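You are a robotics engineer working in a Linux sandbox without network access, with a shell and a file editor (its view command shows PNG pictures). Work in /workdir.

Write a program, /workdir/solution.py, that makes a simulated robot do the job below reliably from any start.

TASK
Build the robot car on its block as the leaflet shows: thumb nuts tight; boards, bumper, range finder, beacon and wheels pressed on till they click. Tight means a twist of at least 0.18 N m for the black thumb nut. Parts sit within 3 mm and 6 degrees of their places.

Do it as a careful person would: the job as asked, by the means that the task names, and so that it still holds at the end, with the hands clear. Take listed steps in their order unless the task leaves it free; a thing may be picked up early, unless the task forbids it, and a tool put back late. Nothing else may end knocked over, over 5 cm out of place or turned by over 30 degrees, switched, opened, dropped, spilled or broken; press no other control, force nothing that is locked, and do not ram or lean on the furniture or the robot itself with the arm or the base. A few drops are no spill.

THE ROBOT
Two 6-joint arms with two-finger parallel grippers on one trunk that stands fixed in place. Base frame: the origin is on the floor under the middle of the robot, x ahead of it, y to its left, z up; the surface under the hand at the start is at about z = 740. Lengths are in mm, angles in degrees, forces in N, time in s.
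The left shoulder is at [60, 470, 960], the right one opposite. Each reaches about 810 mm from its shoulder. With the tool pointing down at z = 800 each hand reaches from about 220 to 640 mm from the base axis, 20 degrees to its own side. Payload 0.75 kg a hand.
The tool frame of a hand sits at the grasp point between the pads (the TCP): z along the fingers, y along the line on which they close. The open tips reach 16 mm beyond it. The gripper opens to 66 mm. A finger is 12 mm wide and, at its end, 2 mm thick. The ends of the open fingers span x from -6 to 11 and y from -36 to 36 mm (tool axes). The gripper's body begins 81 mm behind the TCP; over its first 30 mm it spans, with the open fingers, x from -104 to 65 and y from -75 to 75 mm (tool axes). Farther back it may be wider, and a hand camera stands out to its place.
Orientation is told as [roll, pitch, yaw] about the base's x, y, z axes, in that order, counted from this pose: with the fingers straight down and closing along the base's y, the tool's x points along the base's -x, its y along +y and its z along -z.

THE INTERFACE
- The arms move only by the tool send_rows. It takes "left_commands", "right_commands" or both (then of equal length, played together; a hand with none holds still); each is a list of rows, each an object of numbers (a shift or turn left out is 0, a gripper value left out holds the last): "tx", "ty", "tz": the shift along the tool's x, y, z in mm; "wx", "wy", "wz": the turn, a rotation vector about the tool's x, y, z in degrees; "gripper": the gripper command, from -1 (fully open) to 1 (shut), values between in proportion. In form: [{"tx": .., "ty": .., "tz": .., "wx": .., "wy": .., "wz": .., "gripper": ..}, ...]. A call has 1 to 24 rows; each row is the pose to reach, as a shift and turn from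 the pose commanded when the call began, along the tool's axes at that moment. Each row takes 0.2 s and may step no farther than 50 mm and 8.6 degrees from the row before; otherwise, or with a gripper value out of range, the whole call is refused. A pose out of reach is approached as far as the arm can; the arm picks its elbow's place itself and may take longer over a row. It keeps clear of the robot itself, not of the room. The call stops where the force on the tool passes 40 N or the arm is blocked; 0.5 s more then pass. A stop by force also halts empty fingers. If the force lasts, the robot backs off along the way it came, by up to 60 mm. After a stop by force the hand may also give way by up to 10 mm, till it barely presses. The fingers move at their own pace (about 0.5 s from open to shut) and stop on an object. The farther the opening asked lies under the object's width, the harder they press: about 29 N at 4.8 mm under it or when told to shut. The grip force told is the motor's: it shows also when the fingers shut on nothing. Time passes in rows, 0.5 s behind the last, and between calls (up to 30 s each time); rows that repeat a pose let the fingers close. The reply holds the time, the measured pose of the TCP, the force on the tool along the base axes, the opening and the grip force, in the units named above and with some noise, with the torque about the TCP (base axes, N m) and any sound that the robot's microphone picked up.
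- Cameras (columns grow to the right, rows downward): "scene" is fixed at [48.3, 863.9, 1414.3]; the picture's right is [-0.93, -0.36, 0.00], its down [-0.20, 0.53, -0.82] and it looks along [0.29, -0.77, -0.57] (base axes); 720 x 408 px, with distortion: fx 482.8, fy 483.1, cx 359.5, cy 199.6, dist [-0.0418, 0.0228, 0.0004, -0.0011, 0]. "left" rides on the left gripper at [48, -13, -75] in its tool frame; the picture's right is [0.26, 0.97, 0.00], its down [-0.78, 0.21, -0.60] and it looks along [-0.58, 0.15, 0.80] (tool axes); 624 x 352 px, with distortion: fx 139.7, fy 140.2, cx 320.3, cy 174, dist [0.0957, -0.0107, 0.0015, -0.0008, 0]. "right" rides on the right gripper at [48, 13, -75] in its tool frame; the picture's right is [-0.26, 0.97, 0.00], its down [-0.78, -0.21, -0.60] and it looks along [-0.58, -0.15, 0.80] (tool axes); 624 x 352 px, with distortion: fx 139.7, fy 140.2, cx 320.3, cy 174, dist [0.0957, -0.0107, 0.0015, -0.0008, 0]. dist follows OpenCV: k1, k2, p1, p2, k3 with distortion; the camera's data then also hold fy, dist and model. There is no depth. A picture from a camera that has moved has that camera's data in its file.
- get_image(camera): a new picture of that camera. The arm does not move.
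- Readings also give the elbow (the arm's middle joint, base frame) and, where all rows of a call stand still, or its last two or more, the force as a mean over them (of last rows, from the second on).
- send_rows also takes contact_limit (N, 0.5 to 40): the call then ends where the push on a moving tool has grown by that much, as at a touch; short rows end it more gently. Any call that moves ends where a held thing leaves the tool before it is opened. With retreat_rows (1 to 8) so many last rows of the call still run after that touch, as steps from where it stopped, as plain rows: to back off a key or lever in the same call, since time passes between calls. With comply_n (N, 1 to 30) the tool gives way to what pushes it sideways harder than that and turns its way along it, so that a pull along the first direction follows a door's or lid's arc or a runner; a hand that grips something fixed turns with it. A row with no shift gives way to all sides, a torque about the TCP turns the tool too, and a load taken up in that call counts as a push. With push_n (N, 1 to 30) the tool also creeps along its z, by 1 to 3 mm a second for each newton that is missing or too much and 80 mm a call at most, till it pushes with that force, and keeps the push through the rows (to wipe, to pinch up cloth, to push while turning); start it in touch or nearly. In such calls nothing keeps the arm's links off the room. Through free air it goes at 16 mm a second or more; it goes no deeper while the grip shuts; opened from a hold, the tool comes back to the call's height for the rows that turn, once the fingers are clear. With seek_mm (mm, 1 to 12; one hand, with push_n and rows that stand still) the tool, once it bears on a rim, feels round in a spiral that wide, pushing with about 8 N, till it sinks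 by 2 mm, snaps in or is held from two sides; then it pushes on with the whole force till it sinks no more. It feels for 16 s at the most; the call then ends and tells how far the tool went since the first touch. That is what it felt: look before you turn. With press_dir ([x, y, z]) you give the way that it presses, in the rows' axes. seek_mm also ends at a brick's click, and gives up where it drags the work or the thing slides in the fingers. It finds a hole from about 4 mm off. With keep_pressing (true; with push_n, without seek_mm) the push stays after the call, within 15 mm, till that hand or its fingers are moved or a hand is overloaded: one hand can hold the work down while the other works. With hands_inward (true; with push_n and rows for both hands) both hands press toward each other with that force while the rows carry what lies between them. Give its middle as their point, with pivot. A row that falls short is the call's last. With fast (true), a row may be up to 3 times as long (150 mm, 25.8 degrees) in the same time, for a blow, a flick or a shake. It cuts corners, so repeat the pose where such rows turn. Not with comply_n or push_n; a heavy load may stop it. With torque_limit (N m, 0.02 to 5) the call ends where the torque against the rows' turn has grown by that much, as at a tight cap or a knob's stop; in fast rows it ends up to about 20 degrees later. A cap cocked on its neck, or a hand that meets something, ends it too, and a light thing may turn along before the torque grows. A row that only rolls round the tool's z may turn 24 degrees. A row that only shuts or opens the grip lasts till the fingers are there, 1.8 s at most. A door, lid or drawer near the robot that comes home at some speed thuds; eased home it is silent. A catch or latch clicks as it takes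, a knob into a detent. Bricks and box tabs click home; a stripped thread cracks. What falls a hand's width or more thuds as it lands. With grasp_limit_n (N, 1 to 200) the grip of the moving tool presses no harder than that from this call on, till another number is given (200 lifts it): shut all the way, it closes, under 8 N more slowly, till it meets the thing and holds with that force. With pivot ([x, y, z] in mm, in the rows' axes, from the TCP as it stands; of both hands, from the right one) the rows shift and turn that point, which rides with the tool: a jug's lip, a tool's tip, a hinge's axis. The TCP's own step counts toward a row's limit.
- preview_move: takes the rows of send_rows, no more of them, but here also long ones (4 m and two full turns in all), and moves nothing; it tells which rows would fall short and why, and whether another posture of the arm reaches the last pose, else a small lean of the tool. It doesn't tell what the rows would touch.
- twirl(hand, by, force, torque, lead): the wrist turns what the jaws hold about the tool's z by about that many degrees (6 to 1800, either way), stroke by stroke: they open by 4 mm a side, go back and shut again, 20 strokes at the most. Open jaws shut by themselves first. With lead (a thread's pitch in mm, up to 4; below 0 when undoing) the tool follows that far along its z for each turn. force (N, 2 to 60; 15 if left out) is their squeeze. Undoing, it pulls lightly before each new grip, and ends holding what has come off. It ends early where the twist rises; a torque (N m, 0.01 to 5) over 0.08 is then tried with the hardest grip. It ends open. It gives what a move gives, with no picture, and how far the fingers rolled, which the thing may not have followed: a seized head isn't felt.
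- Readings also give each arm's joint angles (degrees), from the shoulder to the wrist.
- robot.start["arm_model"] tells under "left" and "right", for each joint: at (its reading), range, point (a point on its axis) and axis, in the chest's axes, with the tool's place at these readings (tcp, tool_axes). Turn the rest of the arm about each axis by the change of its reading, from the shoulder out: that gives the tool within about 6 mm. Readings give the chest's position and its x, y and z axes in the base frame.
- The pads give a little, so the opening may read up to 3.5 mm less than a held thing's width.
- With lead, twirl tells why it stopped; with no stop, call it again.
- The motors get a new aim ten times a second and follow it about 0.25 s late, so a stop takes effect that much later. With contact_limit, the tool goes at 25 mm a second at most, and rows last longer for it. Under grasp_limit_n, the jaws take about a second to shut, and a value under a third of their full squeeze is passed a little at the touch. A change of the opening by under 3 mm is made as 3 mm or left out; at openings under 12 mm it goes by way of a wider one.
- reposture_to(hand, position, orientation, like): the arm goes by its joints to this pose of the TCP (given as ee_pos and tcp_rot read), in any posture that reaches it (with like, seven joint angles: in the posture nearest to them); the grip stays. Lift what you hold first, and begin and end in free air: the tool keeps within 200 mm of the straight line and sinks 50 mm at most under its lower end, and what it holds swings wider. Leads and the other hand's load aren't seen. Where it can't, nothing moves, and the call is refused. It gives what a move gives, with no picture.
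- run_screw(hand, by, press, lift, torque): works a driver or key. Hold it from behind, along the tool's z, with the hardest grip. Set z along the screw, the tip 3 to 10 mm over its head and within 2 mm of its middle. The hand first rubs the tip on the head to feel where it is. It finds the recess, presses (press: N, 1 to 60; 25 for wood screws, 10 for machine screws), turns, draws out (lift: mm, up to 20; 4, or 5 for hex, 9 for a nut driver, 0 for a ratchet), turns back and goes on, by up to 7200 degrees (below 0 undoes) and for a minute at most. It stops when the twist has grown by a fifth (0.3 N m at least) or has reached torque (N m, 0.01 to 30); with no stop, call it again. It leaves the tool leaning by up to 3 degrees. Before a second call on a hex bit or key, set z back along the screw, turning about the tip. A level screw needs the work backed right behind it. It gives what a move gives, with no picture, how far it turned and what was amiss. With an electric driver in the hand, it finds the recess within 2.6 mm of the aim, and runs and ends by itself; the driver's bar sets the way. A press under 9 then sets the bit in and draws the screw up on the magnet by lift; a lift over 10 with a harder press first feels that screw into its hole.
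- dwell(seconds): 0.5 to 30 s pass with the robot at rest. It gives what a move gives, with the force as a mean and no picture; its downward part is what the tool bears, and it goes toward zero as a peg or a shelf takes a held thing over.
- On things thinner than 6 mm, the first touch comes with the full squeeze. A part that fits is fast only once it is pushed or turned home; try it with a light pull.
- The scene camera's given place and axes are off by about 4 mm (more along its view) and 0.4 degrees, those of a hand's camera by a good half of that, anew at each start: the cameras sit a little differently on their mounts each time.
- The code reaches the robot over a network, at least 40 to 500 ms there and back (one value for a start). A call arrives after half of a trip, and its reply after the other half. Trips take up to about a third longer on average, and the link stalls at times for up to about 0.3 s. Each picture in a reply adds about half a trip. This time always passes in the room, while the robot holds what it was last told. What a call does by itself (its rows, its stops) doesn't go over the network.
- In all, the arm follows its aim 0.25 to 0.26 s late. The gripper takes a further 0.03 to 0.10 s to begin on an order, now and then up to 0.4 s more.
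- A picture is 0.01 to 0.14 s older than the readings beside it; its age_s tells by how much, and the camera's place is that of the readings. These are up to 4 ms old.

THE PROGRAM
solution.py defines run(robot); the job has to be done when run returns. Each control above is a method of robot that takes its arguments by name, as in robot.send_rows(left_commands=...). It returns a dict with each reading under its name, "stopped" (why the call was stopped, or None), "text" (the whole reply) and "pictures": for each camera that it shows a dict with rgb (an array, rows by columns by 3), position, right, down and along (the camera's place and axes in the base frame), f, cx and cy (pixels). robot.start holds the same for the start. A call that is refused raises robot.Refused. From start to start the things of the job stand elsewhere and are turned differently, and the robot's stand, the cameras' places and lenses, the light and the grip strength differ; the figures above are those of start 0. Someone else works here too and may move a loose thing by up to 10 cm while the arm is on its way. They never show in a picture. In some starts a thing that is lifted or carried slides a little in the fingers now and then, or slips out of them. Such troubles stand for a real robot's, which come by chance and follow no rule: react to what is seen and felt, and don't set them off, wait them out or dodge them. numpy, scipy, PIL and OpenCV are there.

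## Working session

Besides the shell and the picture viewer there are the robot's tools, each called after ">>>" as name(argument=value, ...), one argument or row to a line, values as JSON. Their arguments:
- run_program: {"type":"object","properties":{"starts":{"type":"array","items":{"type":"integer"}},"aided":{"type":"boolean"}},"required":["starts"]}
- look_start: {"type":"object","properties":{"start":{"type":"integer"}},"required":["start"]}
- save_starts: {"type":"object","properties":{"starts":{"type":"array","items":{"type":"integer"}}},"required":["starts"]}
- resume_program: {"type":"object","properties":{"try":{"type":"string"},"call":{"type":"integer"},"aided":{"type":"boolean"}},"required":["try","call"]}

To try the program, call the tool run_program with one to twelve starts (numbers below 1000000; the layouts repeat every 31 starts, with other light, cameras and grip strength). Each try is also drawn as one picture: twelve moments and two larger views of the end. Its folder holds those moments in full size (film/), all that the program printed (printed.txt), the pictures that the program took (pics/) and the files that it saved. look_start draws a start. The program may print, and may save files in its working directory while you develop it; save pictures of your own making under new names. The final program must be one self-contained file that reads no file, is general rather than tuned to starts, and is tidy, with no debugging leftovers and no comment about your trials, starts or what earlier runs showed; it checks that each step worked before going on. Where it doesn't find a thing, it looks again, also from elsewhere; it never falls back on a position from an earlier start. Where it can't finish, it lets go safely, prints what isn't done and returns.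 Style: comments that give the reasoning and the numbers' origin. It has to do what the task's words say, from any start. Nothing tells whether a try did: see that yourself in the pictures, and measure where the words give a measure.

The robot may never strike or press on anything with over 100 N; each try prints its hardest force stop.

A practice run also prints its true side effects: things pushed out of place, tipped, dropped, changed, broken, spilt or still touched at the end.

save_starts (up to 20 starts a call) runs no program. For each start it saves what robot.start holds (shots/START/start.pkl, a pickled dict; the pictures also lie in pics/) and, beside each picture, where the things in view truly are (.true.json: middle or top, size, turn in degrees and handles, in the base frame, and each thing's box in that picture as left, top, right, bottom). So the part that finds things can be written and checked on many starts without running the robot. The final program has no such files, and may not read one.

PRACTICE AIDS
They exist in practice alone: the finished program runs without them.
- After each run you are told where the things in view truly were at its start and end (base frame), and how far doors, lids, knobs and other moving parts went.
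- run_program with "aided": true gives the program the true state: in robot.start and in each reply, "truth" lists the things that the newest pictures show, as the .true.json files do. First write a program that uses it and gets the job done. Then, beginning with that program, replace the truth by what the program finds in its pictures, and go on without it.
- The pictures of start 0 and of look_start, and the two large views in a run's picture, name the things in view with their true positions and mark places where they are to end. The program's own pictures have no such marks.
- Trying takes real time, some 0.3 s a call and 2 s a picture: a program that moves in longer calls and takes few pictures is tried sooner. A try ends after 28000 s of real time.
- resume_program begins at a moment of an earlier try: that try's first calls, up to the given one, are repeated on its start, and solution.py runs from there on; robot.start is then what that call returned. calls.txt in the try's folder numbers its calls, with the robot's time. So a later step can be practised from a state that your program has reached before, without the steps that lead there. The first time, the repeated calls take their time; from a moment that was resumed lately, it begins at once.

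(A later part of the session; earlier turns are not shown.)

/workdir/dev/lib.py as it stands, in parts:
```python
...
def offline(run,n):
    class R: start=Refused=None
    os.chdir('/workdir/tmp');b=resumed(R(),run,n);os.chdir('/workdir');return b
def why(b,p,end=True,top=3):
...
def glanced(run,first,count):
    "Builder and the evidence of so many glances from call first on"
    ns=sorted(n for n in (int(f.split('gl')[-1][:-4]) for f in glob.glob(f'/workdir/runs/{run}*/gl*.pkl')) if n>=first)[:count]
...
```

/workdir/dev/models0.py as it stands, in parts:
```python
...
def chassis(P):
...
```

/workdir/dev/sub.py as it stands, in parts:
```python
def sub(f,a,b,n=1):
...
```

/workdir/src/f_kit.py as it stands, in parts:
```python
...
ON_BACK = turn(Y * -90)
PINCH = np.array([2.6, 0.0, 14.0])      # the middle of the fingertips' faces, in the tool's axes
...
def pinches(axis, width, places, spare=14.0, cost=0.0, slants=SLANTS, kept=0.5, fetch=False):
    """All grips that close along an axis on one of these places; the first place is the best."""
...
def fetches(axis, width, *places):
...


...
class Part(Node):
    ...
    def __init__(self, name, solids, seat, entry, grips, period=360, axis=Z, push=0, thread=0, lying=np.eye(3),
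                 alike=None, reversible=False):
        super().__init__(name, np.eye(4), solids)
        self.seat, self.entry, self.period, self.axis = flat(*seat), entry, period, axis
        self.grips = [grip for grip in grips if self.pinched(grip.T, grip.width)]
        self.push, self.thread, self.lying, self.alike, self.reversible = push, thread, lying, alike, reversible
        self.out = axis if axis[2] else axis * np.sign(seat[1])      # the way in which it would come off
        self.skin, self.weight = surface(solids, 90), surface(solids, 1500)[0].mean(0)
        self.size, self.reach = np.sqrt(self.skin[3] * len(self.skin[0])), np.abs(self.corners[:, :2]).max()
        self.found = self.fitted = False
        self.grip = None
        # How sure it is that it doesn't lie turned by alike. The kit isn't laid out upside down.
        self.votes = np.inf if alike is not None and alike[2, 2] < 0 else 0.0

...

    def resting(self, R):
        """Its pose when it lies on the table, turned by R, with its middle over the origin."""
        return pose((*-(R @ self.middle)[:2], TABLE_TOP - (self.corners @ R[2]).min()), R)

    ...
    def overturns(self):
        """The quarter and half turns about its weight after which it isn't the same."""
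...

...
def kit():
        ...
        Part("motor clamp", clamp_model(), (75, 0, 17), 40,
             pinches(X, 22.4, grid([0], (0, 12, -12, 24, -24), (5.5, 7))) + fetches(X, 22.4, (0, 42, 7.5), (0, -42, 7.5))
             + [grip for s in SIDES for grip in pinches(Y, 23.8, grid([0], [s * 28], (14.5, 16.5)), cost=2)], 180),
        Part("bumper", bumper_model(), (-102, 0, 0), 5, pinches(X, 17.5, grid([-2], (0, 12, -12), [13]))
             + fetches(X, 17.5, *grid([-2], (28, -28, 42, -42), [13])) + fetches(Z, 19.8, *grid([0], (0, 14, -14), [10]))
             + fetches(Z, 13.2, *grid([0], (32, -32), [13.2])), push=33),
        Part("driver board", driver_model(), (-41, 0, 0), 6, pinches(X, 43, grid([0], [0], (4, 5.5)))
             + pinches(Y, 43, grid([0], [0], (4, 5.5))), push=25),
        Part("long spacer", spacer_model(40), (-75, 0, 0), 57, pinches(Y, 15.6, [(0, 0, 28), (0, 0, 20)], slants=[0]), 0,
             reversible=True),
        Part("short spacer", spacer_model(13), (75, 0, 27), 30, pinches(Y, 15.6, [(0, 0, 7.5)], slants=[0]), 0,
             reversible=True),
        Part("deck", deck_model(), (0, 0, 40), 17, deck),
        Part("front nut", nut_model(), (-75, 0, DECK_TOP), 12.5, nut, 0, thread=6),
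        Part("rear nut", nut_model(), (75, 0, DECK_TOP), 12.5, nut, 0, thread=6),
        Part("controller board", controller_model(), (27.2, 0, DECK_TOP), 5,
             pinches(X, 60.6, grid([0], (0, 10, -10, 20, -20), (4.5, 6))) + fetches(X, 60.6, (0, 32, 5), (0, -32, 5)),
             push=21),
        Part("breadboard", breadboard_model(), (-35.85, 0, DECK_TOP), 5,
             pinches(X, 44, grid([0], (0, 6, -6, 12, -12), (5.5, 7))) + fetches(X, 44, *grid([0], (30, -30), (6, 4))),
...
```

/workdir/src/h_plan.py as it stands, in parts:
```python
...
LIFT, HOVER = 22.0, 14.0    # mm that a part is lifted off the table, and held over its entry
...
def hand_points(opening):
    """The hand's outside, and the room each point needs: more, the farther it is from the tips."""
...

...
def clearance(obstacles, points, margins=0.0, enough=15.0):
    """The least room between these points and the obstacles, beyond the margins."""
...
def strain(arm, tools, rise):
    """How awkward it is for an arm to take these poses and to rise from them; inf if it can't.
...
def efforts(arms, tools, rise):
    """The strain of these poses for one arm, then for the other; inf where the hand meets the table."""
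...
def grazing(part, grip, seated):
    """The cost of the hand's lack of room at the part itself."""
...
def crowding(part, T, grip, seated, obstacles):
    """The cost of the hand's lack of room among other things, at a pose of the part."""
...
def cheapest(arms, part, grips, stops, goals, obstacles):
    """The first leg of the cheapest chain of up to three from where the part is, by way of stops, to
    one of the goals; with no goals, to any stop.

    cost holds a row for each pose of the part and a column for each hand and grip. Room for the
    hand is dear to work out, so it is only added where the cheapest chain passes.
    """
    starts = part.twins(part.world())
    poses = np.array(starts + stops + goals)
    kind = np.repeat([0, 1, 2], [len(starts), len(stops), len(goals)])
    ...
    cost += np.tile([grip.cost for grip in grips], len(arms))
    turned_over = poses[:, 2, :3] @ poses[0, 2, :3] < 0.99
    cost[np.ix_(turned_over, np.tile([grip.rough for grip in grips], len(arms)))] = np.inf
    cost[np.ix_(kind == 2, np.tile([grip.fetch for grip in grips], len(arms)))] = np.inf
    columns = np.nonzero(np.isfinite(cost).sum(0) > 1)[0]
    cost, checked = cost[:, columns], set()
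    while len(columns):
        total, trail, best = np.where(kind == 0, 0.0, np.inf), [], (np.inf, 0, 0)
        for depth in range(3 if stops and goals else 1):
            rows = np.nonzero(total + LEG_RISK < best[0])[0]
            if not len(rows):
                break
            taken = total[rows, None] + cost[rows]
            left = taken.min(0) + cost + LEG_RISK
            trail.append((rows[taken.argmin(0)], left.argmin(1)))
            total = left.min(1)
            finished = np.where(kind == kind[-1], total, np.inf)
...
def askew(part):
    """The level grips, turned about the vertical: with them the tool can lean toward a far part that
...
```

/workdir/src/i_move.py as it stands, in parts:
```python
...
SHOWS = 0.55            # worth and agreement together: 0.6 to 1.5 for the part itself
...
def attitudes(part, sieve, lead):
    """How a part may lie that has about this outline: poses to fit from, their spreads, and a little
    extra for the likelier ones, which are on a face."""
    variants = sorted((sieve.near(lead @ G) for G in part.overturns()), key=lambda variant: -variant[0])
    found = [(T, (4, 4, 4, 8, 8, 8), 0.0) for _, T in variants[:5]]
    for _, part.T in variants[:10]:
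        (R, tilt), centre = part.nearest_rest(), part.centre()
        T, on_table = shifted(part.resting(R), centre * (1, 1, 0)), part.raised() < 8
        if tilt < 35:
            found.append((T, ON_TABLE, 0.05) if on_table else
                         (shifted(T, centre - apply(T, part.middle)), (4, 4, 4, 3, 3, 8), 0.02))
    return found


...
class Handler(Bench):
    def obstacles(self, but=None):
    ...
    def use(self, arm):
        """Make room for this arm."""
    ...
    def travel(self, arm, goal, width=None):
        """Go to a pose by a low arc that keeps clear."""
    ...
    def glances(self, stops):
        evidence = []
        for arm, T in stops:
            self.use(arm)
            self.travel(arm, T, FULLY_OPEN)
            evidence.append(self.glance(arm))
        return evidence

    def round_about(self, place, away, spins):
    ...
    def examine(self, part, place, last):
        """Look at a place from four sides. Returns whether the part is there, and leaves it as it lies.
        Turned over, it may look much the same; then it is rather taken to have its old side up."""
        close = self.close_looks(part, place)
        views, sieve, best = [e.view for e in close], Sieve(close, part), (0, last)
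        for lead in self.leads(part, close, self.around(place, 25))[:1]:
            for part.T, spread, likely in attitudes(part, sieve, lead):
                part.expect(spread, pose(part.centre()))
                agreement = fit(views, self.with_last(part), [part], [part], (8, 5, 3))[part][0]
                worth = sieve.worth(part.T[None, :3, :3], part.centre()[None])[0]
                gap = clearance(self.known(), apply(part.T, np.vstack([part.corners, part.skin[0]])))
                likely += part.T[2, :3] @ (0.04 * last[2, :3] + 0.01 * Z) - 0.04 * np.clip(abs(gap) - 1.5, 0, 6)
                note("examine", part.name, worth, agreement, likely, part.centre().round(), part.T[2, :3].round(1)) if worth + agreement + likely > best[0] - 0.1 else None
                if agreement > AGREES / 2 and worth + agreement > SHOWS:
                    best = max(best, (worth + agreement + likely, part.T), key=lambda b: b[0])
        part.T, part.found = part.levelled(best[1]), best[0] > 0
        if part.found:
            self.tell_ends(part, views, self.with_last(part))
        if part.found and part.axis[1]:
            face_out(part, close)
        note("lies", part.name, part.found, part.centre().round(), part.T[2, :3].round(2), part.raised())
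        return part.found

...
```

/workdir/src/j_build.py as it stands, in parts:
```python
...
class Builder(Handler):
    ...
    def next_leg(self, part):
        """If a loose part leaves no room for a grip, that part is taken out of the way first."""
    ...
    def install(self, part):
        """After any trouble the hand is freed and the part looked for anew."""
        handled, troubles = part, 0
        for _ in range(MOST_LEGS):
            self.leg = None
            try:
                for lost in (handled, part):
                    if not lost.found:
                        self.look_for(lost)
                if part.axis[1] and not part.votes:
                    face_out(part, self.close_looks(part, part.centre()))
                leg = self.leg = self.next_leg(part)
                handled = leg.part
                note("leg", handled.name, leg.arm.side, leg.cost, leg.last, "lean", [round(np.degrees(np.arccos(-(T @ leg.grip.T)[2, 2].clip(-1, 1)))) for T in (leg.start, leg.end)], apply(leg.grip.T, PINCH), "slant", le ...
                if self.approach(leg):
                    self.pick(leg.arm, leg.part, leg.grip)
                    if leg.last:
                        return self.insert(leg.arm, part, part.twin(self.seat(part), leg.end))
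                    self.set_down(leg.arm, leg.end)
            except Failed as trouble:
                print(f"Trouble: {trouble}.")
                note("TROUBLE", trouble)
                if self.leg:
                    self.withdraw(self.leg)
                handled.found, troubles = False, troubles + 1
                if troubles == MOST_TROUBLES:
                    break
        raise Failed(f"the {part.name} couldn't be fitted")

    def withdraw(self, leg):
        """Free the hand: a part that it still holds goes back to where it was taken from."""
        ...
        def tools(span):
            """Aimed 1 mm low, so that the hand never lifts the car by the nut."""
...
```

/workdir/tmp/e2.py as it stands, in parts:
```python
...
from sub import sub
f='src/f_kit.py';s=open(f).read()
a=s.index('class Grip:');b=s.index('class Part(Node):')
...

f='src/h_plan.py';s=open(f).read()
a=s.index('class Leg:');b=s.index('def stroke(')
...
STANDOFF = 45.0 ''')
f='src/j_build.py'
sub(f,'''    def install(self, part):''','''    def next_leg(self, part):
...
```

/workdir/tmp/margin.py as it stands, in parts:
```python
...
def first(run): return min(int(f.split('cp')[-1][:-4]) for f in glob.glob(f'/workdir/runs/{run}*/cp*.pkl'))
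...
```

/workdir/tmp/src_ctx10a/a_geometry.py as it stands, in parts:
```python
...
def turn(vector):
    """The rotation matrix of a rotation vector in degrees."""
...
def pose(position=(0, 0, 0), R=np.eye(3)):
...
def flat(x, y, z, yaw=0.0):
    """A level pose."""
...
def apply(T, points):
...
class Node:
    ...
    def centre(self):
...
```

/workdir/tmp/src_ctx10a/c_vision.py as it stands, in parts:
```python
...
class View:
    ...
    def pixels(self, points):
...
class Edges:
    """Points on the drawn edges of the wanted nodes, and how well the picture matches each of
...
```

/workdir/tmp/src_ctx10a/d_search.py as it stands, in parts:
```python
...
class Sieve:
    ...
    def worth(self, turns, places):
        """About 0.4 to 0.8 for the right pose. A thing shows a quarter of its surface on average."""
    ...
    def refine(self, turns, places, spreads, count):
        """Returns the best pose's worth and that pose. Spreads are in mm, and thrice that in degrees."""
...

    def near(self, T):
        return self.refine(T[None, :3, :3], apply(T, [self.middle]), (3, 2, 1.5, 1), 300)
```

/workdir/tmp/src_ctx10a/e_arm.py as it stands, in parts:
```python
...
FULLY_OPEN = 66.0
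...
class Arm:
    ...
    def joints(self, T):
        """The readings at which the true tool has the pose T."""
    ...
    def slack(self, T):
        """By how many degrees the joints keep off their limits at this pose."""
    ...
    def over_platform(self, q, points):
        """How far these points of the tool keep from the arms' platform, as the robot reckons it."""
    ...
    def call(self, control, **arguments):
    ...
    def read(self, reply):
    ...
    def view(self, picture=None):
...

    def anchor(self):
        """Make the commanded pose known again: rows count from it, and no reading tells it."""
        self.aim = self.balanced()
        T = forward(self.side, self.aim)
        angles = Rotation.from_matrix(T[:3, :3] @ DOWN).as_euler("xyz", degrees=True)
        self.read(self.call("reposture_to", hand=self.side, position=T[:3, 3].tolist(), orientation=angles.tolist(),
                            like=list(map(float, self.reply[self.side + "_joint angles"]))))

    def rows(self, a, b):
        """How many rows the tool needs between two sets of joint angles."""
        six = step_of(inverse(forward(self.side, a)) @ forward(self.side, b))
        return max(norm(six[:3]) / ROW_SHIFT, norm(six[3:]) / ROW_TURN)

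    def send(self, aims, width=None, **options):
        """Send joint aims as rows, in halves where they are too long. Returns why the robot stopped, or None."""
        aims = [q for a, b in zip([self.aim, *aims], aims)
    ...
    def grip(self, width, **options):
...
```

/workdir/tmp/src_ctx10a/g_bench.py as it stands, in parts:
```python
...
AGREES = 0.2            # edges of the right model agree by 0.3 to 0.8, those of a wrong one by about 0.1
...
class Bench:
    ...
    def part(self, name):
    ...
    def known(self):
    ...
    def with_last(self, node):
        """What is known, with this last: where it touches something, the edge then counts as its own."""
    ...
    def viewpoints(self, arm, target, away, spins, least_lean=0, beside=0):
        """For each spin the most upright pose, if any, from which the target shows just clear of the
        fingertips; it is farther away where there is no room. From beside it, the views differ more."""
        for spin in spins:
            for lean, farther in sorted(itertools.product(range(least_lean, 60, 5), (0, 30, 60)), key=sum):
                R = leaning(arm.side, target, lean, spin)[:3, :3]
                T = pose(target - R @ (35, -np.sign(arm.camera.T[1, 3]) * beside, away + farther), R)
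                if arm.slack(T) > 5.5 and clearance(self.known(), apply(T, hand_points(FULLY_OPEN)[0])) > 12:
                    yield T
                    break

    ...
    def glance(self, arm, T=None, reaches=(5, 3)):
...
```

View /workdir/tmp/a.png

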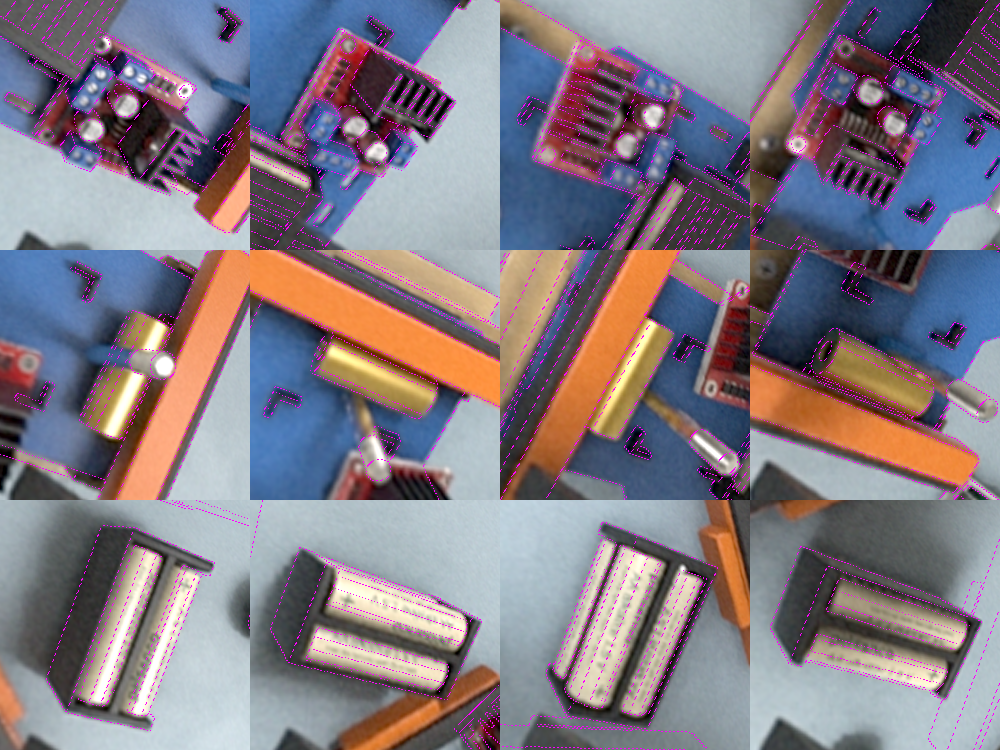

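```bash
cd /workdir; sed -n 60,268p src/c_vision.py
```

```text
    p = CENTRE + FOCAL * corners[:, :2] / corners[:, 2:]
    low, high = p.min(0), p.max(0)
    if high[0] < 0 or high[1] < 0 or low[0] > WIDTH or low[1] > HEIGHT:
        return None
    return low[0], low[1], high[0], high[1]


def draw(view, nodes, window=(0, 0, WIDTH, HEIGHT), fine=2):
    """Render nodes: colour, 1 / depth and the number of the solid, at fine x fine per pixel.

    Along a ray, 1 / depth of a plane is linear in the pixel. A convex solid is hit where the last
    face that the ray enters is nearer than the first that it leaves.
    """
    left, top, right, bottom = window
    xs = ((left - 0.5 + (np.arange((right - left) * fine) + 0.5) / fine - CENTRE[0]) / FOCAL).astype(np.float32)
    ys = ((top - 0.5 + (np.arange((bottom - top) * fine) + 0.5) / fine - CENTRE[1]) / FOCAL).astype(np.float32)
    nearness = np.zeros((len(ys), len(xs)), np.float32)
    face = np.zeros(nearness.shape, np.int32)
    colours, solid_of, owners = [np.float32([WALL])], [[-1]], []
    count, eye = 1, inverse(view.camera.world())
    for node in nodes:
        W = node.world()
        M = eye @ W
        for solid in node.solids:
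            owners.append((node, solid))
            span = extent(apply(M, solid.corners))
            if span is None:
                continue
            u0, v0, u1, v1 = (int(min(max((s - o + 0.5) * fine + pad, 0), n)) for s, o, pad, n in
                              zip(span, (left, top) * 2, (-1, -1, 2, 2), (len(xs), len(ys)) * 2))
            normals = solid.normals @ M[:3, :3].T
            offsets = solid.offsets + normals @ M[:3, 3]
            front = offsets < 0
            if u1 <= u0 or v1 <= v0 or not front.any():
                continue
            k = (normals / np.where(np.abs(offsets) < 1e-6, 1e-6, offsets)[:, None]).astype(np.float32)
            across = k[:, :1] * xs[u0:u1]
            down = k[:, 1:2] * ys[v0:v1] + k[:, 2:]
            entering = across[front][:, None, :] + down[front][:, :, None]
            enter = entering.min(0)
            leave = (across[~front][:, None, :] + down[~front][:, :, None]).max(0)
            hit = enter > np.maximum(leave, nearness[v0:v1, u0:u1], out=leave)
            shade = 0.72 + 0.28 * (solid.normals[front] @ W[2, :3])     # the light comes from above
            first = np.full(enter.shape, count, np.int32)
            for i in range(1, len(entering)):
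                np.copyto(first, count + i, where=entering[i] == enter)
            np.copyto(nearness[v0:v1, u0:u1], enter, where=hit)
            np.copyto(face[v0:v1, u0:u1], first, where=hit)
            colours.append(np.float32(shade[:, None] * solid.colour))
            solid_of.append([len(owners) - 1] * len(shade))
            count += len(shade)
    return np.vstack(colours).take(face, 0), nearness, np.concatenate(solid_of).take(face), owners


def soften(colour, fine, blur):
    small = cv2.resize(colour, None, fx=1 / fine, fy=1 / fine, interpolation=cv2.INTER_AREA)
    return cv2.GaussianBlur(small, (0, 0), blur, borderType=cv2.BORDER_REPLICATE)


def profiles(image, pixels, normals, half):
    """The colours on short lines across edges, each averaged over 2 px along its edge."""
    line = np.arange(-half, half + 0.01, PROFILE_STEP)
    at = pixels[:, None] + normals[:, None] * line[:, None]
    along = (normals[:, ::-1] * (1, -1))[:, None]
    return sum(cv2.remap(image, np.float32(at + side * along), None, cv2.INTER_LINEAR,
                         borderMode=cv2.BORDER_REPLICATE) for side in (-0.8, 0, 0.8)) / 3


class Edges:
    """Points on the drawn edges of the wanted nodes, and how well the picture matches each of
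    them at every shift across the edge, up to reach pixels."""

    def __init__(self, view, nodes, wanted, reach):
        self.view, self.count = view, 0
        left, top, right, bottom = window = view.window(wanted, HALF_PROFILE + 3)
        if right - left < 8 or bottom - top < 8:
            return
        colour, nearness, number, owners = draw(view, nodes, window)
        drawn = soften(colour, 2, view.blur)
        rank = np.array([nodes.index(n) for n, _ in owners] + [-1])
        is_wanted = np.array([n in wanted for n, _ in owners] + [False])

        # An edge belongs to the nearer solid; where two touch, to the node that is listed later.
        grey = colour @ np.float32([1.0, 1.3, 0.7])
        found = []
        for dv, du in ((0, 1), (1, 0)):
            v, u = np.nonzero(np.abs(grey[dv:, du:] - grey[:len(grey) - dv, :grey.shape[1] - du]) > 12)
            a, b = number[v, u], number[v + dv, u + du]
            second = nearness[v + dv, u + du] > nearness[v, u] * (1 + 0.02 * np.sign(rank[a] - rank[b]))
            own = np.where(second, b, a)
            near = np.where(second, nearness[v + dv, u + du], nearness[v, u])
            found.append(np.c_[(u + du / 2) / 2 - 0.25, (v + dv / 2) / 2 - 0.25, near, own][is_wanted[own]])
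        found = np.vstack(found)

        # Keep the clearest straight piece of edge in each cell of 3 px.
        gx, gy = (cv2.Sobel(drawn, cv2.CV_32F, *d, scale=1 / 8) for d in ((1, 0), (0, 1)))
        u, v = np.round(found[:, :2]).astype(int).T
        xx, xy, yy = (cv2.blur((p * q) @ np.ones(3, np.float32), (3, 3))[v, u]
                      for p, q in ((gx, gx), (gx, gy), (gy, gy)))
        clear = np.hypot(xx - yy, 2 * xy)
        usable = cv2.erode(view.usable.astype(np.uint8), np.ones((7, 7)))[v + top, u + left] > 0
        keep = np.nonzero(usable & (clear > 0.6 * (xx + yy)) & (clear > 25))[0]
        keep = keep[np.argsort(-clear[keep])]
        keep = keep[np.unique(u[keep] // 3 * 1000 + v[keep] // 3, return_index=True)[1]]
        if not len(keep):
            return
        angle = 0.5 * np.arctan2(2 * xy, xx - yy)[keep]
        self.normals, local = np.c_[np.cos(angle), np.sin(angle)], found[keep, :2]
        self.pixels, self.count = local + (left, top), len(keep)
        self.solids = [owners[int(i)][1] for i in found[keep, 3]]
        self.nodes, self.owner = nodes, rank[found[keep, 3].astype(int)]
        rays = np.c_[(self.pixels - CENTRE) / FOCAL, np.ones(len(keep))]
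        depth, T = 1 / found[keep, 2:3], view.camera.world()
        self.points = apply(T, rays * depth)
        # How many pixels a point's picture moves across its edge per mm, along the room's axes.
        self.slopes = np.c_[self.normals, -(self.normals * rays[:, :2]).sum(1)] * FOCAL / depth @ T[:3, :3].T

        # Correlation ignores light and shade; contrast and hue have to be of the right kind, too.
        model = profiles(drawn, local, self.normals, HALF_PROFILE)
        seen = profiles(view.image, self.pixels, self.normals, HALF_PROFILE + reach)
        seen = np.lib.stride_tricks.sliding_window_view(seen, model.shape[1], 1)
        model_mean, seen_mean = model.mean(1), seen.mean(3)
        model, seen = model - model_mean[:, None], seen - seen_mean[..., None]
        model_size = np.sqrt((model ** 2).sum((1, 2)))[:, None] + 1e-3
        seen_size = np.sqrt(np.einsum("nscl,nscl->ns", seen, seen)) + 1e-3
        self.correlation = np.einsum("nlc,nscl->ns", model, seen) / model_size / seen_size
        tint = np.log((seen_mean + 12).clip(1) / (model_mean[:, None] + 12))
        light = tint.mean(2)
        shade = np.clip(np.median(light), -0.7, 0.2)                  # the hand shades what is near it
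        self.score = (np.clip((self.correlation - 0.5) / 0.5, 0, 1) ** 2
                      * np.exp(-0.5 * ((np.log(seen_size / model_size) - light) / 0.9) ** 2
                               - 0.5 * ((light - shade) / 0.7) ** 2 - 0.5 * tint.var(2) / 0.2 ** 2))
        self.strength = np.minimum(model_size[:, 0] / (model_mean.mean(1) + 12), 2.0)
        self.shifts = np.arange(-reach, reach + 0.01, PROFILE_STEP)

        # The three best peaks of each point, placed between the samples by a parabola.
        before, mid, after = self.correlation[:, :-2], self.correlation[:, 1:-1], self.correlation[:, 2:]
        height = np.where((mid >= before) & (mid > after), self.score[:, 1:-1], 0)
        place = self.shifts[1:-1] + PROFILE_STEP * 0.5 * (after - before) / np.maximum(2 * mid - before - after, 1e-6)
        best = np.argsort(-height, 1)[:, :3]
        self.peak_shift = np.take_along_axis(place, best, 1).clip(-reach, reach)
        self.peak_score = np.take_along_axis(height, best, 1)

    def jacobian(self, free):
        """Pixels across each edge per mm and degree of the free nodes' own six steps."""
        J = np.zeros((self.count, 6 * len(free)))
        for i, node in enumerate(free):
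            moves = np.array([node in n.chain() for n in self.nodes], float)[self.owner]
            moves -= node in self.view.camera.chain()
            W = node.world()
            slopes, arms = self.slopes @ W[:3, :3], apply(inverse(W), self.points)
            J[:, 6 * i:6 * i + 6] = np.c_[slopes, np.cross(arms, slopes) * np.pi / 180] * moves[:, None]
        return J

    def of(self, node):
        return self.owner == self.nodes.index(node)

    def targets(self, predicted, width):
        """For each point the peak that best suits the predicted shift, and its weight."""
        weights = self.peak_score / (1 + ((self.peak_shift - predicted[:, None]) / width) ** 2) ** 2
        best = weights.argmax(1)[:, None]
        return np.take_along_axis(self.peak_shift, best, 1)[:, 0], np.take_along_axis(weights, best, 1)[:, 0]


def fit(views, nodes, free, wanted, reaches=(6, 3)):
    """Move the free nodes till the edges of the wanted ones lie on those of the pictures.

    The free nodes are left with their new covariance. Returns for each wanted node how well its
    edge points were found where they belong (0 to 1) and how many there are.
    """
    prior = np.linalg.inv(block_diag(*(node.covariance for node in free)))
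    for reach in reaches:
        sets = [e for e in (Edges(view, nodes, wanted, reach) for view in views) if e.count]
        jacobians = [e.jacobian(free) for e in sets]
        offset = np.concatenate([step_of(inverse(node.expected) @ node.T) for node in free])
        move = np.zeros(len(prior))
        for width in np.geomspace(reach * 0.7, max(reach * 0.15, 0.6), 7):
            H, g = prior.copy(), -prior @ offset
            for edges, J in zip(sets, jacobians):
                shift, weight = edges.targets(J @ move, width)
                weight = weight / EDGE_NOISE ** 2
                H += J.T @ (J * weight[:, None])
                g += J.T @ (weight * shift)
            move = np.linalg.solve(H, g)
        for i, node in enumerate(free):
            node.T = node.T @ step(move[6 * i:6 * i + 6])
    covariance = np.linalg.inv(H)
    for i, node in enumerate(free):
        node.covariance = covariance[6 * i:6 * i + 6, 6 * i:6 * i + 6]
    agreement = {}
    for node in wanted:
        found, strength = np.hstack([np.array([e.targets(J @ move, 1.5)[1], e.strength])[:, e.of(node)]
                                     for e, J in zip(sets, jacobians)] + [np.zeros((2, 0))])
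        agreement[node] = (found @ strength / (strength.sum() + 1e-9), len(found))
    return agreement


def snap(view, nodes, wanted, node, steps, reach, odds=1.0):
    """Try the node at each of these six-steps from where it is and move it to the best one."""
    edges = Edges(view, nodes, wanted, reach)
    if not edges.count:
        return
    some = np.arange(0, edges.count, 1 + edges.count // 400)
    shifts = steps @ edges.jacobian([node])[some].T
    index = np.round((shifts + reach) / PROFILE_STEP).astype(int).clip(-1, len(edges.shifts))
    total = np.pad(edges.score, ((0, 0), (0, 1)))[some, index].mean(1) * odds
    node.T = node.T @ step(steps[total.argmax()])
```

```bash
cd /workdir; grep -A60 "^leg cell pack left 9.20" runs/051_start14/notes.txt | cut -c1-130 | head -48
```

```text
leg cell pack left 9.20 True lean [30, 60] [ 0.  0. 17.] slant 0 
there? cell pack 0.21 else 0.36 0.10 8.58 94.17
  #337 see 0.29/332 chass 0.30 tool [-0.2 0.2 -0.2 -0.0 0.0 0.0] part [-0.0 0.3 -0.4 0.3 0.0 -0.0]
  #339 see 0.27/430 block 0.38 tool [0.2 0.1 -0.2 0.0 -0.0 -0.0] part [0.0 0.1 0.2 -0.3 0.0 -0.0]
gripping cell pack [-0.46  0.19 -0.38]
width 57.30 57.80
  #347 see 0.22/491 chass 0.26 tool [0.0 0.2 -0.1 0.0 -0.0 0.0] part [-0.8 0.1 1.0 0.0 1.4 -0.0]
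  #349 see 0.26/432 chass 0.40 tool [0.5 -0.6 0.4 0.1 0.1 0.0] part [-0.1 0.0 0.2 0.1 0.2 0.1]
  #351 see 0.25/424 chass 0.44 tool [-0.0 0.1 0.0 0.1 0.0 0.0] part [-0.0 0.0 0.1 0.1 0.2 0.1]
peck [0 0 0] [ 1.24 -1.67  6.96]
peck [0 0 0] [ 1.28 -1.81  6.76]
peck [1.02 0.59 0.  ] [ 1.15 -0.4   6.93]
  #361 see 0.26/420 chass 0.44 tool [-0.3 0.2 -0.3 0.0 0.0 0.0] part [-0.0 0.0 0.1 0.0 0.2 0.1]
peck [-1.02 -0.59  0.  ] [ 0.76 -2.1   6.77]
peck [0.   1.18 0.  ] [ 1.36 -0.2   8.34]
peck [-0.   -1.18  0.  ] [ 0.93 -2.72  6.74]
  #371 see 0.26/427 chass 0.42 tool [-0.0 -0.9 -0.3 0.1 0.0 0.0] part [-0.0 0.0 0.1 0.0 0.2 0.1]
peck [-1.02  0.59  0.  ] [ 0.71 -1.31  7.32]
peck [ 1.02 -0.59  0.  ] [ 1.05 -1.94  7.49]
peck [0 0 1] [ 1.34 -2.55  7.8 ]
  #381 see 0.27/421 chass 0.42 tool [-0.0 -0.3 -0.1 0.0 0.0 0.0] part [-0.0 0.0 0.1 0.0 0.2 0.0]
peck [ 0  0 -1] [ 0.96 -1.78  7.59]
peck [ 2.06  0.6  -1.  ] [ 1.74 -3.93  8.77]
peck [-1.8   1.16  0.  ] [ 0.28 -1.23  7.27]
  #391 see 0.28/428 chass 0.40 tool [0.1 -0.5 0.3 0.0 0.0 0.0] part [0.0 0.0 0.1 0.0 0.1 0.0]
peck [ 0.31 -2.12  1.  ] [ 1.86 -4.45  8.76]
peck [ 1.4   1.62 -1.  ] [ 1.63 -0.03  8.04]
peck [-2.14  0.    0.  ] [ 0.56 -1.86  7.17]
  #401 see 0.29/425 chass 0.40 tool [-0.1 -0.6 -0.2 0.1 0.0 -0.0] part [0.0 0.0 0.1 0.0 -0.0 0.0]
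peck [ 1.4  -1.62  1.  ] [ 1.28 -1.97  7.65]
peck [ 0.31  2.12 -1.  ] [ 1.33 -0.65  8.  ]
peck [-1.8  -1.16  0.  ] [ 0.92 -2.34  7.24]
  #411 see 0.29/432 chass 0.40 tool [-0.2 -0.6 -0.3 0.1 0.0 -0.0] part [0.0 -0.0 0.0 0.0 -0.0 0.0]
peck [ 2.06 -0.6   1.  ] [ 1.5  -2.25  7.97]
peck [-0.89  1.95 -1.  ] [1.33 0.97 8.65]
peck [-0.89 -1.95  0.  ] [ 0.69 -1.85  7.16]
TROUBLE the cell pack doesn't go in
  #422 see 0.22/492 chass 0.26 tool [-0.5 0.1 0.2 0.1 -0.0 0.1] part [-1.0 -0.0 0.5 -0.2 -0.1 -0.2]
  #427 see 0.30/330 chass 0.31 tool [-0.4 -0.1 0.1 0.0 -0.0 0.0] part [-0.1 -1.4 0.7 -0.7 0.0 0.0]
glance left 0.00 [0. 0. 0. 0. 0. 0.]
glance left 0.55 [ 0.41 -0.27  0.07  0.05  0.05  0.02]
glance left 0.48 [-0.1  -0.11 -0.09  0.02  0.01  0.02]
glance left 0.00 [0. 0. 0. 0. 0. 0.]
glance left 0.46 [ 0.54  0.01  0.4   0.01 -0.01 -0.03]
glance left 0.55 [-0.04 -0.22  0.17  0.03  0.05  0.  ]
glance left 0.41 [-0.03  0.36 -0.1   0.05  0.05  0.03]
examine cell pack 0.56 0.38 -0.04 [469. 216. 755.] [-1.  0. -0.]
examine cell pack 0.54 0.39 0.04 [469. 216. 756.] [1.  0.  0.1]
```

```bash
cd /workdir; grep -hoE "stopped[^:]*: .{0,70}" runs/0[34]*/log.txt | sed 's/[0-9.]\+/N/g' | sort | uniq -c | sort -rn | head; for f in $(grep -lE "no longer|left the|slipped|lost" runs/0[0-4]*/log.txt); do echo $f $(awk '/^####/{c=$0} /no longer|left the|slipped|lost/{print c, substr($0,1,110)}' $f | head -3); done | cut -c1-260; ls runs | wc -l
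```

```text
     10 stopped in row N (left hand): the force on the tool passed its limit at N N (the readings are from 
      6 stopped in row N (right hand): the held thing left the tool; the commanded pose is now the measured o
      6 stopped in row N (left hand): the arm was blocked; the commanded pose is now the measured one
      5 stopped in row N (right hand): the torque grew by the amount asked; the commanded pose is now the mea
      5 stopped in row N (left hand): the torque grew by the amount asked; the commanded pose is now the mea
      4 stopped in row N (right hand): the force on the tool passed its limit at N N (the readings are from 
      3 stopped in row N (left hand): the held thing left the tool; the commanded pose is now the measured o
      2 stopped in row N (right hand): the arm was blocked; the commanded pose is now the measured one
      1 stopped in row N (left hand): the arm was blocked (hand on something outside); the commanded pose is
runs/033_start0/log.txt #### 440 send_rows {'left_commands': 6} stopped in row 6 (left hand): the held thing left the tool; the commanded pose is now the measured one
runs/044_start1/log.txt #### 365 send_rows {'right_commands': 24} stopped in row 19 (right hand): the held thing left the tool; the commanded pose is now the measured one
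runs/046_start7/log.txt #### 386 send_rows {'right_commands': 24} stopped in row 21 (right hand): the held thing left the tool; the commanded pose is now the measured one
runs/046_start8/log.txt #### 350 send_rows {'right_commands': 8} stopped in row 8 (right hand): the held thing left the tool; the commanded pose is now the measured one
runs/047_start2/log.txt #### 908 send_rows {'left_commands': 11} stopped in row 11 (left hand): the held thing left the tool; the commanded pose is now the measured one
runs/047_start7/log.txt #### 237 send_rows {'left_commands': 9} stopped in row 5 (left hand): the held thing left the tool; the commanded pose is now the measured one
runs/049_start10/log.txt #### 647 send_rows {'right_commands': 6} stopped in row 5 (right hand): the held thing left the tool; the commanded pose is now the measured one
runs/049_start11/log.txt #### 183 send_rows {'right_commands': 5} stopped in row 5 (right hand): the held thing left the tool; the commanded pose is now the measured one #### 230 send_rows {'right_commands': 23} stopped in row 9 (right hand): the held thing le
79
```

```bash
cd /workdir; for x in 033_start0:440 044_start1:365 046_start7:386 046_start8:350 047_start2:908 047_start7:237 049_start10:647 049_start11:183 049_start11:230; do r=${x%:*}; n=${x#*:}; echo "== $x"; awk -v n=$n '/^leg/{l=$0} /^peck/{p++} /^leg/{p=0} /^  #/{k=substr($1,2)+0; if(k>n){print l, "| pecks",p,"| prev:", last; exit}} !/^glance/{last2=last; last=$0}' runs/$r/notes.txt | cut -c1-200;  awk -v n=$n '$1=="####"{k=$2} k==n && /_ee_pos|grip_width/' runs/$r/log.txt | tr '\n' ' ' | cut -c1-200; echo; done
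```

```text
== 033_start0:440
left_ee_pos: [447.2, 57.4, 851.7] left_grip_width: 0.0 right_ee_pos: [293.1, -479.3, 1001.9] right_grip_width: 39.6 

== 044_start1:365
left_ee_pos: [298.3, 477.4, 1001.2] left_grip_width: 30.4 right_ee_pos: [452.3, -68.5, 855.2] right_grip_width: 0.0 

== 046_start7:386
leg front nut right 3.89 True lean [12, 12] [ 0.  0. 10.] | pecks 1 | prev: stroke right 0.00 -164 -464 3.60
left_ee_pos: [282.0, 468.1, 998.8] left_grip_width: 28.9 right_ee_pos: [426.0, -30.4, 860.4] right_grip_width: 0.0 

== 046_start8:350
left_ee_pos: [283.7, 462.8, 999.8] left_grip_width: 21.1 right_ee_pos: [411.2, 37.0, 869.6] right_grip_width: 0.0 

== 047_start2:908
leg left wheel left 5.06 True lean [30, 30] [ 0.   0.  29.5] slant 0  | pecks 1 | prev: SLID left wheel 0.09 [0.13 0.24] [ 0.21 -0.1   1.66  4.68 -3.07 -3.19] 0.00
left_ee_pos: [555.3, 80.9, 857.7] left_grip_width: 0.0 right_ee_pos: [278.5, -474.9, 1003.9] right_grip_width: 58.8 

== 047_start7:237
leg long spacer left 9.74 False lean [6, 6] [ 0.  0. 28.] slant 0  | pecks 0 | prev: there? long spacer 0.46 else 0.80 0.47 0.16 179.89
left_ee_pos: [460.5, 11.8, 885.8] left_grip_width: 0.0 right_ee_pos: [281.7, -471.7, 1000.8] right_grip_width: 48.1 

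== 049_start10:647
leg controller board right 7.63 True lean [24, 24] [  0. -20.   6.] slant 0  | pecks 0 | prev: there? controller board 0.58 else 0.61 0.59 0.02 0.03
left_ee_pos: [276.9, 477.0, 1001.2] left_grip_width: 21.0 right_ee_pos: [495.7, -320.5, 774.6] right_grip_width: 0.0 

== 049_start11:183
leg driver board right 5.77 True lean [0, 0] [0.  0.  5.5] slant 0  | pecks 0 | prev: there? driver board 0.44 else 0.56 0.44 0.07 0.23
left_ee_pos: [282.7, 460.4, 999.1] left_grip_width: 22.8 right_ee_pos: [265.7, 21.8, 777.4] right_grip_width: 0.0 

== 049_start11:230
left_ee_pos: [282.2, 460.8, 998.6] left_grip_width: 65.6 right_ee_pos: [402.1, -115.2, 886.5] right_grip_width: 0.0 
```

```bash
cd /workdir; grep -h "refused" runs/0[0-5]*/printed.txt runs/0[0-5]*/notes.txt | sort | uniq -c | cut -c1-150; grep -l "refused" runs/0*/notes.txt; tail -n 400 runs/050_start13/log.txt | grep -E "out of reach|stopped" | cut -c1-200; grep -B3 -A3 refused runs/050_start13/notes.txt | cut -c1-150; grep -hE "out of reach" runs/0[45]*/log.txt | sed 's/[0-9.]\+/N/g' | sort | uniq -c | cut -c1-220
cat > tmp/t9.py <<'E'
exec(open('/workdir/dev/lib.py').read())
b=offline('051_start14',299);p=b.part('right motor');print(p.T.round(2),b.chassis.T[:3,3]);why(b,p,False)
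E
python tmp/t9.py
```

```text
      1 DROP skipped motor clamp reposture_to was refused (it found no way there; nothing moved)
      5 TROUBLE reposture_to was refused (it found no way there; nothing moved)
      5 Trouble: reposture_to was refused (it found no way there; nothing moved).
runs/050_start13/notes.txt
runs/051_start13/notes.txt
gripping motor clamp [-0.69  0.36 -0.71]
width 21.10 22.40
  #399 see 0.37/257 chass 0.26 tool [-0.0 -0.1 -0.0 -0.0 0.0 0.0] part [-0.1 0.5 0.0 -0.3 -0.1 -0.3]
DROP skipped motor clamp reposture_to was refused (it found no way there; nothing moved)
there? cell pack 0.72 else 0.48 0.73 0.06 0.06
  #416 see 0.68/119 chass 0.38 tool [0.1 0.1 0.1 -0.0 0.0 -0.1] part [-0.0 0.4 0.0 -0.1 0.0 -0.4]
  #418 see 0.67/128 block 0.24 tool [0.1 0.1 0.1 0.0 -0.0 -0.0] part [0.1 0.6 0.2 -0.0 0.0 0.4]
      8 left hand out of reach, approached as far as the arm can: row N (row N: the arm would meet the robot's body; short by N mm and N degrees)
[[ -1.    -0.07   0.   665.58]
 [ -0.07   1.     0.   -40.29]
 [ -0.     0.    -1.   761.72]
 [  0.     0.     0.     1.  ]] [510.3   53.48 783.8 ]
  right motor start right 2 [-10.1 right wheel lean49 up0 [28.  0. 17.] c3.9] [-11.6 right wheel lean43 up1 [28.  0. 17.] c3.6]
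  right motor start left 0 
```

```bash
cd /workdir; cat > tmp/e1.py <<'E'
exec(open('/workdir/dev/sub.py').read())
f='src/d_search.py'
sub(f,'''    def near(self, T):
        return self.refine(T[None, :3, :3], apply(T, [self.middle]), (3, 2, 1.5, 1), 300)''','''    def near(self, place, turns):
        """The best pose near this place and one of these turns, after its worth."""
        return self.refine(np.array(turns), np.tile(place, (len(turns), 1)), (3, 2, 1.5, 1), 270 + 30 * len(turns))''')
f='src/i_move.py'
sub(f,'''    variants = sorted((sieve.near(lead @ G) for G in part.overturns()), key=lambda variant: -variant[0])
    found = [(T, (4, 4, 4, 8, 8, 8), 0.0) for _, T in variants[:5]]
    for _, part.T in variants[:10]:
''','''    alike = sorted((sieve.near(apply(lead @ G, part.middle), [(lead @ G)[:3, :3]]) for G in part.overturns()),
                   key=lambda variant: -variant[0])
    lying = [sieve.near(apply(lead, part.middle), [turn(Z * yaw) @ R for yaw in range(0, 360, 15)]) for R in part.rests]
    found = [(T, (4, 4, 4, 8, 8, 8), 0.0) for _, T in alike[:4] + lying[:2]]
    for _, part.T in alike[:8] + lying:
''')
sub(f,'''                if agreement > AGREES / 2 and worth + agreement > SHOWS:''','''                if agreement > AGREES / 2 and worth + agreement > SHOWS and abs(gap) < 8:''')
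sub(f,'''        evidence = []
        for arm, T in stops:
            self.use(arm)
            self.travel(arm, T, FULLY_OPEN)
            evidence.append(self.glance(arm))
        return evidence
''','''        """Where a hand is stopped on its way, its picture is still worth having."""
        evidence = []
        for arm, T in stops:
            with contextlib.suppress(Failed):
                self.use(arm)
                self.travel(arm, T, FULLY_OPEN)
            evidence.append(self.glance(arm))
        return evidence
''')
f='src/g_bench.py'
sub(f,'''                if arm.slack(T) > 5.5 and clearance(self.known(), apply(T, hand_points(FULLY_OPEN)[0])) > 12:''','''                if (arm.slack(T) > 5.5 and arm.over_platform(arm.joints(T), points) > 10
                        and clearance(self.known(), apply(T, points)) > 12):''')
sub(f,'''        for spin in spins:
            for lean,''','''        points = hand_points(FULLY_OPEN)[0]
        for spin in spins:
            for lean,''')
f='src/e_arm.py'
sub(f,'''    def anchor(self):
        """Make the commanded pose known again: rows count from it, and no reading tells it."""
        self.aim''','''    def anchor(self, tries=3):
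        """Make the commanded pose known again: rows count from it, and no reading tells it.
        Right beside the robot's own body that is refused; then the hand moves off it first."""
        self.aim''')
sub(f,'''        self.read(self.call("reposture_to", hand=self.side, position=T[:3, 3].tolist(), orientation=angles.tolist(),
                            like=list(map(float, self.reply[self.side + "_joint angles"]))))
''','''        try:
            self.read(self.call("reposture_to", hand=self.side, position=T[:3, 3].tolist(), orientation=angles.tolist(),
                                like=list(map(float, self.reply[self.side + "_joint angles"]))))
        except Failed:
            if tries == 1:
                raise
            away = dict(zip(("tx", "ty", "tz"), ((8, 0, 12) @ T[:3, :3]).tolist()))
            self.read(self.call("send_rows", **{self.side + "_commands": [away, away]}))
            self.anchor(tries - 1)
''')
f='src/h_plan.py'
sub(f,'range(3 if stops and goals else 1)','range(4 if stops and goals else 1)')
sub(f,'chain of up to three from','chain of up to four from')
f='src/f_kit.py'
sub(f,'''pinches(Y, 15.6, [(0, 0, 28), (0, 0, 20)], slants=[0]), 0,
             reversible=True),''','''pinches(Y, 15.6, [(0, 0, 28), (0, 0, 20)], slants=[0])
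             + fetches(Z, 40, (0, 0, 20), (3.5, 0, 20)), 0, reversible=True),''')
sub(f,'''pinches(Y, 15.6, [(0, 0, 7.5)], slants=[0]), 0,
             reversible=True),''','''pinches(Y, 15.6, [(0, 0, 7.5)], slants=[0])
             + fetches(Z, 13, (0, 0, 6.5), (3.5, 0, 6.5)), 0, reversible=True),''')
sub(f,'''    def resting(self, R):''','''    def distrust(self, grip):
        """Make this grip dearer, and those like it or like its mirror image."""
        for other in self.grips:
            other.cost += 1.5 * (np.abs(np.abs(other.T[:3, 1:3]) - np.abs(grip.T[:3, 1:3])).max() < 0.2)

    def resting(self, R):''')
sub(f,'''        self.grips = [grip for grip in grips if''','''        self.grips = [copy.copy(grip) for grip in grips if''')
f='src/j_build.py'
sub(f,'''                if self.leg:
                    self.withdraw(self.leg)
''','''                if self.leg and self.leg.arm.held and self.leg.arm.width > 5:      # it didn't go in, held like that
                    handled.distrust(self.leg.grip)
                if self.leg:
                    self.withdraw(self.leg)
''')
E
python tmp/e1.py; cat > tmp/t9.py <<'E'
exec(open('/workdir/dev/lib.py').read())
b=offline('051_start14',299);p=b.part('right motor');t0=time.time()
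lean=lambda T:int(round(np.degrees(np.arccos(-T[2,2].clip(-1,1)))))
for k in range(6):
    l=b.next_leg(p);print(l.part.name,l.arm.side,lean(l.start@l.grip.T),lean(l.end@l.grip.T),l.end[2,:3].round(),round(l.cost),round(time.time()-t0),flush=True);l.part.T=l.end
    if l.last: break
E
(timeout 560 python tmp/t9.py > tmp/r1.txt 2>&1 &); cat > tmp/t10.py <<'E'
exec(open('/workdir/dev/lib.py').read())
for name,first,c in(('driver board',728,(474,89,796)),('long spacer',1213,(425,58,793))):
    b,E,ns=glanced('051_start14',first,7);p=b.part(name);close=E[3:];p.parent=None;p.votes=0;t0=time.time()
    b.glances=lambda s:close;b.round_about=lambda *a:0;b.examine(p,np.array(c,float),p.T);print(time.time()-t0)
E
python tmp/t10.py; python tmp/t8.py; cat tmp/r1.txt
```

```text
examine driver board 0.32 0.12 0.04 [474.  88. 799.] [ 0.1 -0.5  0.9]
examine driver board 0.26 0.07 0.04 [471.  79. 792.] [-0.1  0.5  0.8]
examine driver board 0.26 0.04 -0.01 [473.  84. 791.] [-0.1 -1.  -0.3]
examine driver board 0.20 0.07 -0.00 [464.  80. 783.] [-0.2  1.   0. ]
examine driver board 0.33 0.32 0.05 [473.  86. 803.] [-0.  -0.2  1. ]
examine driver board 0.33 0.32 0.07 [473.  86. 803.] [-0.  -0.2  1. ]
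lies driver board True [473.  86. 803.] [-0.02 -0.2   0.98] 44.10
5.465303897857666
examine long spacer 0.41 0.05 0.00 [427.  56. 791.] [-1.  -0.2 -0. ]
examine long spacer 0.38 0.05 -0.01 [427.  54. 793.] [ 1.  -0.  -0.2]
examine long spacer 0.36 0.04 -0.02 [426.  57. 791.] [-0.4 -0.8 -0.4]
examine long spacer 0.34 0.04 -0.03 [429.  56. 791.] [ 0.2 -0.9  0.4]
examine long spacer 0.37 0.04 -0.09 [427.  54. 785.] [0.4 0.6 0.7]
examine long spacer 0.39 0.06 -0.00 [426.  56. 792.] [1.  0.2 0. ]
examine long spacer 0.40 0.06 0.02 [426.  56. 791.] [-1.  -0.2 -0. ]
examine long spacer 0.38 0.05 0.02 [425.  56. 792.] [ 1.  0. -0.]
examine long spacer 0.44 0.06 0.02 [427.  56. 791.] [-0.3 -0.9 -0. ]
examine long spacer 0.40 0.05 0.02 [425.  56. 791.] [ 0.3 -1.  -0. ]
examine long spacer 0.29 0.02 -0.22 [425.  57. 780.] [-0.1  1.   0. ]
examine long spacer 0.25 0.01 -0.14 [430.  60. 783.] [-0.5  0.9 -0. ]
examine long spacer 0.42 0.06 0.02 [426.  56. 791.] [ 1.   0.2 -0. ]
lies long spacer False [433.  51. 911.] [ 0.04 -0.    1.  ] 150.45
4.826611518859863
0 right wheel      7.4s [3, 7, 197, 196, 171, 166, 159] True [-2.  0.  0.] [-0.21  0.   -0.98] 0.8 [-0. -1. -0.]
1 left wheel       4.5s [21, 17, 5, 2, 193, 193] True [ 2.  0. -0.] [ 0.41 -0.   -0.91] 0.1 [-0.  1. -0.]
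2 battery          5.6s [8, 8, 120, 119, 117, 132, 127, 180] True [-0. -1. -1.] [-1.    0.07  0.04] 40.4 
3 controller board 5.2s [4, 170, 196, 104, 179] True [-2.  1. -0.] [0. 0. 1.] -0.5 
4 rear nut         4.4s [195, 195, 6, 7, 146, 204, 202, 204] True [-2.  0.  0.] [0.01 0.   1.  ] 43.9 
5 front nut        4.1s [1, 173, 233, 232, 116, 220, 144, 232] True [-2.  1.  0.] [ 0.  0. -1.] -0.2 
6 short spacer     2.6s [2] True [-2.  1.  0.] [0. 0. 1.] -0.4 
7 long spacer      4.2s [5, 4, 17, 78, 55, 103, 102, 173] True [-1.  0.  1.] [ 1.  0. -0.] -0.1 
8 driver board     7.3s [5, 208, 154, 177, 169, 191, 193, 182] True [-1.  0. -0.] [-0. -0.  1.] 0.2 
9 bumper           5.2s [5, 8, 141, 153, 190, 148, 165, 151] True [-2.  1.  0.] [-0.  0. -1.] 0.3 
10 cell pack        5.6s [5, 5, 6, 7, 19, 52, 135, 121] True [-1. -0.  0.] [ 1.  0. -0.] -0.1 
11 right motor      7.1s [181, 189, 188, 8, 146, 141, 158, 170] True [-2.  0.  0.] [ 0.05 -0.01  1.  ] 51.3 
12 left motor       6.1s [120, 121, 9, 108, 147, 20, 142, 149] True [-2.  1. -1.] [0. 0. 1.] -0.4 
13 right wheel      5.2s [7, 139, 143, 145, 116, 118, 166, 227] True [ 5. -1. -0.] [-0.  1. -0.] 0.2 [ 0. -0. -1.]
14 left wheel       4.1s [7, 10, 17] True [ 4. -1. -0.] [0.21 0.   0.98] 0.0 [-0.  1.  0.]
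Traceback (most recent call last):
  File "/workdir/tmp/t9.py", line 5, in <module>
    l=b.next_leg(p);print(l.part.name,l.arm.side,lean(l.start@l.grip.T),lean(l.end@l.grip.T),l.end[2,:3].round(),round(l.cost),round(time.time()-t0),flush=True);l.part.T=l.end
  File "/workdir/src/j_build.py", line 44, in next_leg
    raise Failed(f"no hand has the reach and the room for the {part.name}")
Failed: no hand has the reach and the room for the right motor
```

```bash
cd /workdir; cat > tmp/t9.py <<'E'
exec(open('/workdir/dev/lib.py').read())
b=offline('051_start14',299);p=b.part('right motor');a=b.arms[0]
lean=lambda T:int(round(np.degrees(np.arccos(-T[2,2].clip(-1,1)))))
G=p.grips+askew(p);tools=p.T@np.array([g.T for g in G]);c=strain(a,tools,LIFT);e=efforts([a],tools,LIFT);fixed=[n for n in b.obstacles(p) if n not in b.parts or n.fitted]
print(np.isfinite(c).sum(),np.isfinite(e).sum())
for k in np.nonzero(np.isfinite(c))[0][::2][:25]:
    g=G[k];print(lean(tools[k]),g.rough,g.slant,apply(g.T,PINCH).round(),round(c[k],1),round(e[k],1),round(grazing(p,g,False),1),round(crowding(p,p.T,g,False,fixed),1),round(g.width))
b,E,ns=glanced('051_start14',1213,7);p=b.part('long spacer');p.parent=None;p.T=flat(425,56.5,792.6,84)@pose(R=ON_BACK)@flat(0,0,-20)
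for e in E[3:]:
    ed=Edges(e.view,b.with_last(p),[p],3);k=ed.correlation.argmax(1);i=np.arange(ed.count)
    print(ed.count,np.percentile(ed.correlation.max(1),(25,50,75)),np.percentile(ed.score.max(1),(25,50,75,90)),np.percentile(ed.strength,(25,50,75)))
    print(e.view.image[tuple(e.view.pixels(p.centre()).round().astype(int)[::-1])])
E
python tmp/t9.py
```

```text
6 0
49 False 12 [28.  0. 17.] 3.9 inf inf inf 19
48 True 0 [28.  0. 17.] 3.3 inf inf inf 22
48 True 0 [28.  0. 17.] 3.3 inf inf inf 22
106 [0.42 0.6  0.9 ] [0.   0.01 0.32 0.51] [0.72 1.42 1.91]
[132.5  100.62  35.28]
81 [0.55 0.73 0.82] [0.   0.03 0.14 0.36] [1.05 1.46 1.81]
[254.38 205.75  99.75]
59 [0.54 0.62 0.7 ] [0.   0.01 0.04 0.09] [1.07 1.72 1.78]
[298.75 257.   141.75]
94 [0.45 0.63 0.79] [0.   0.03 0.13 0.38] [1.02 1.35 1.87]
[123.94  93.88  33.94]
```

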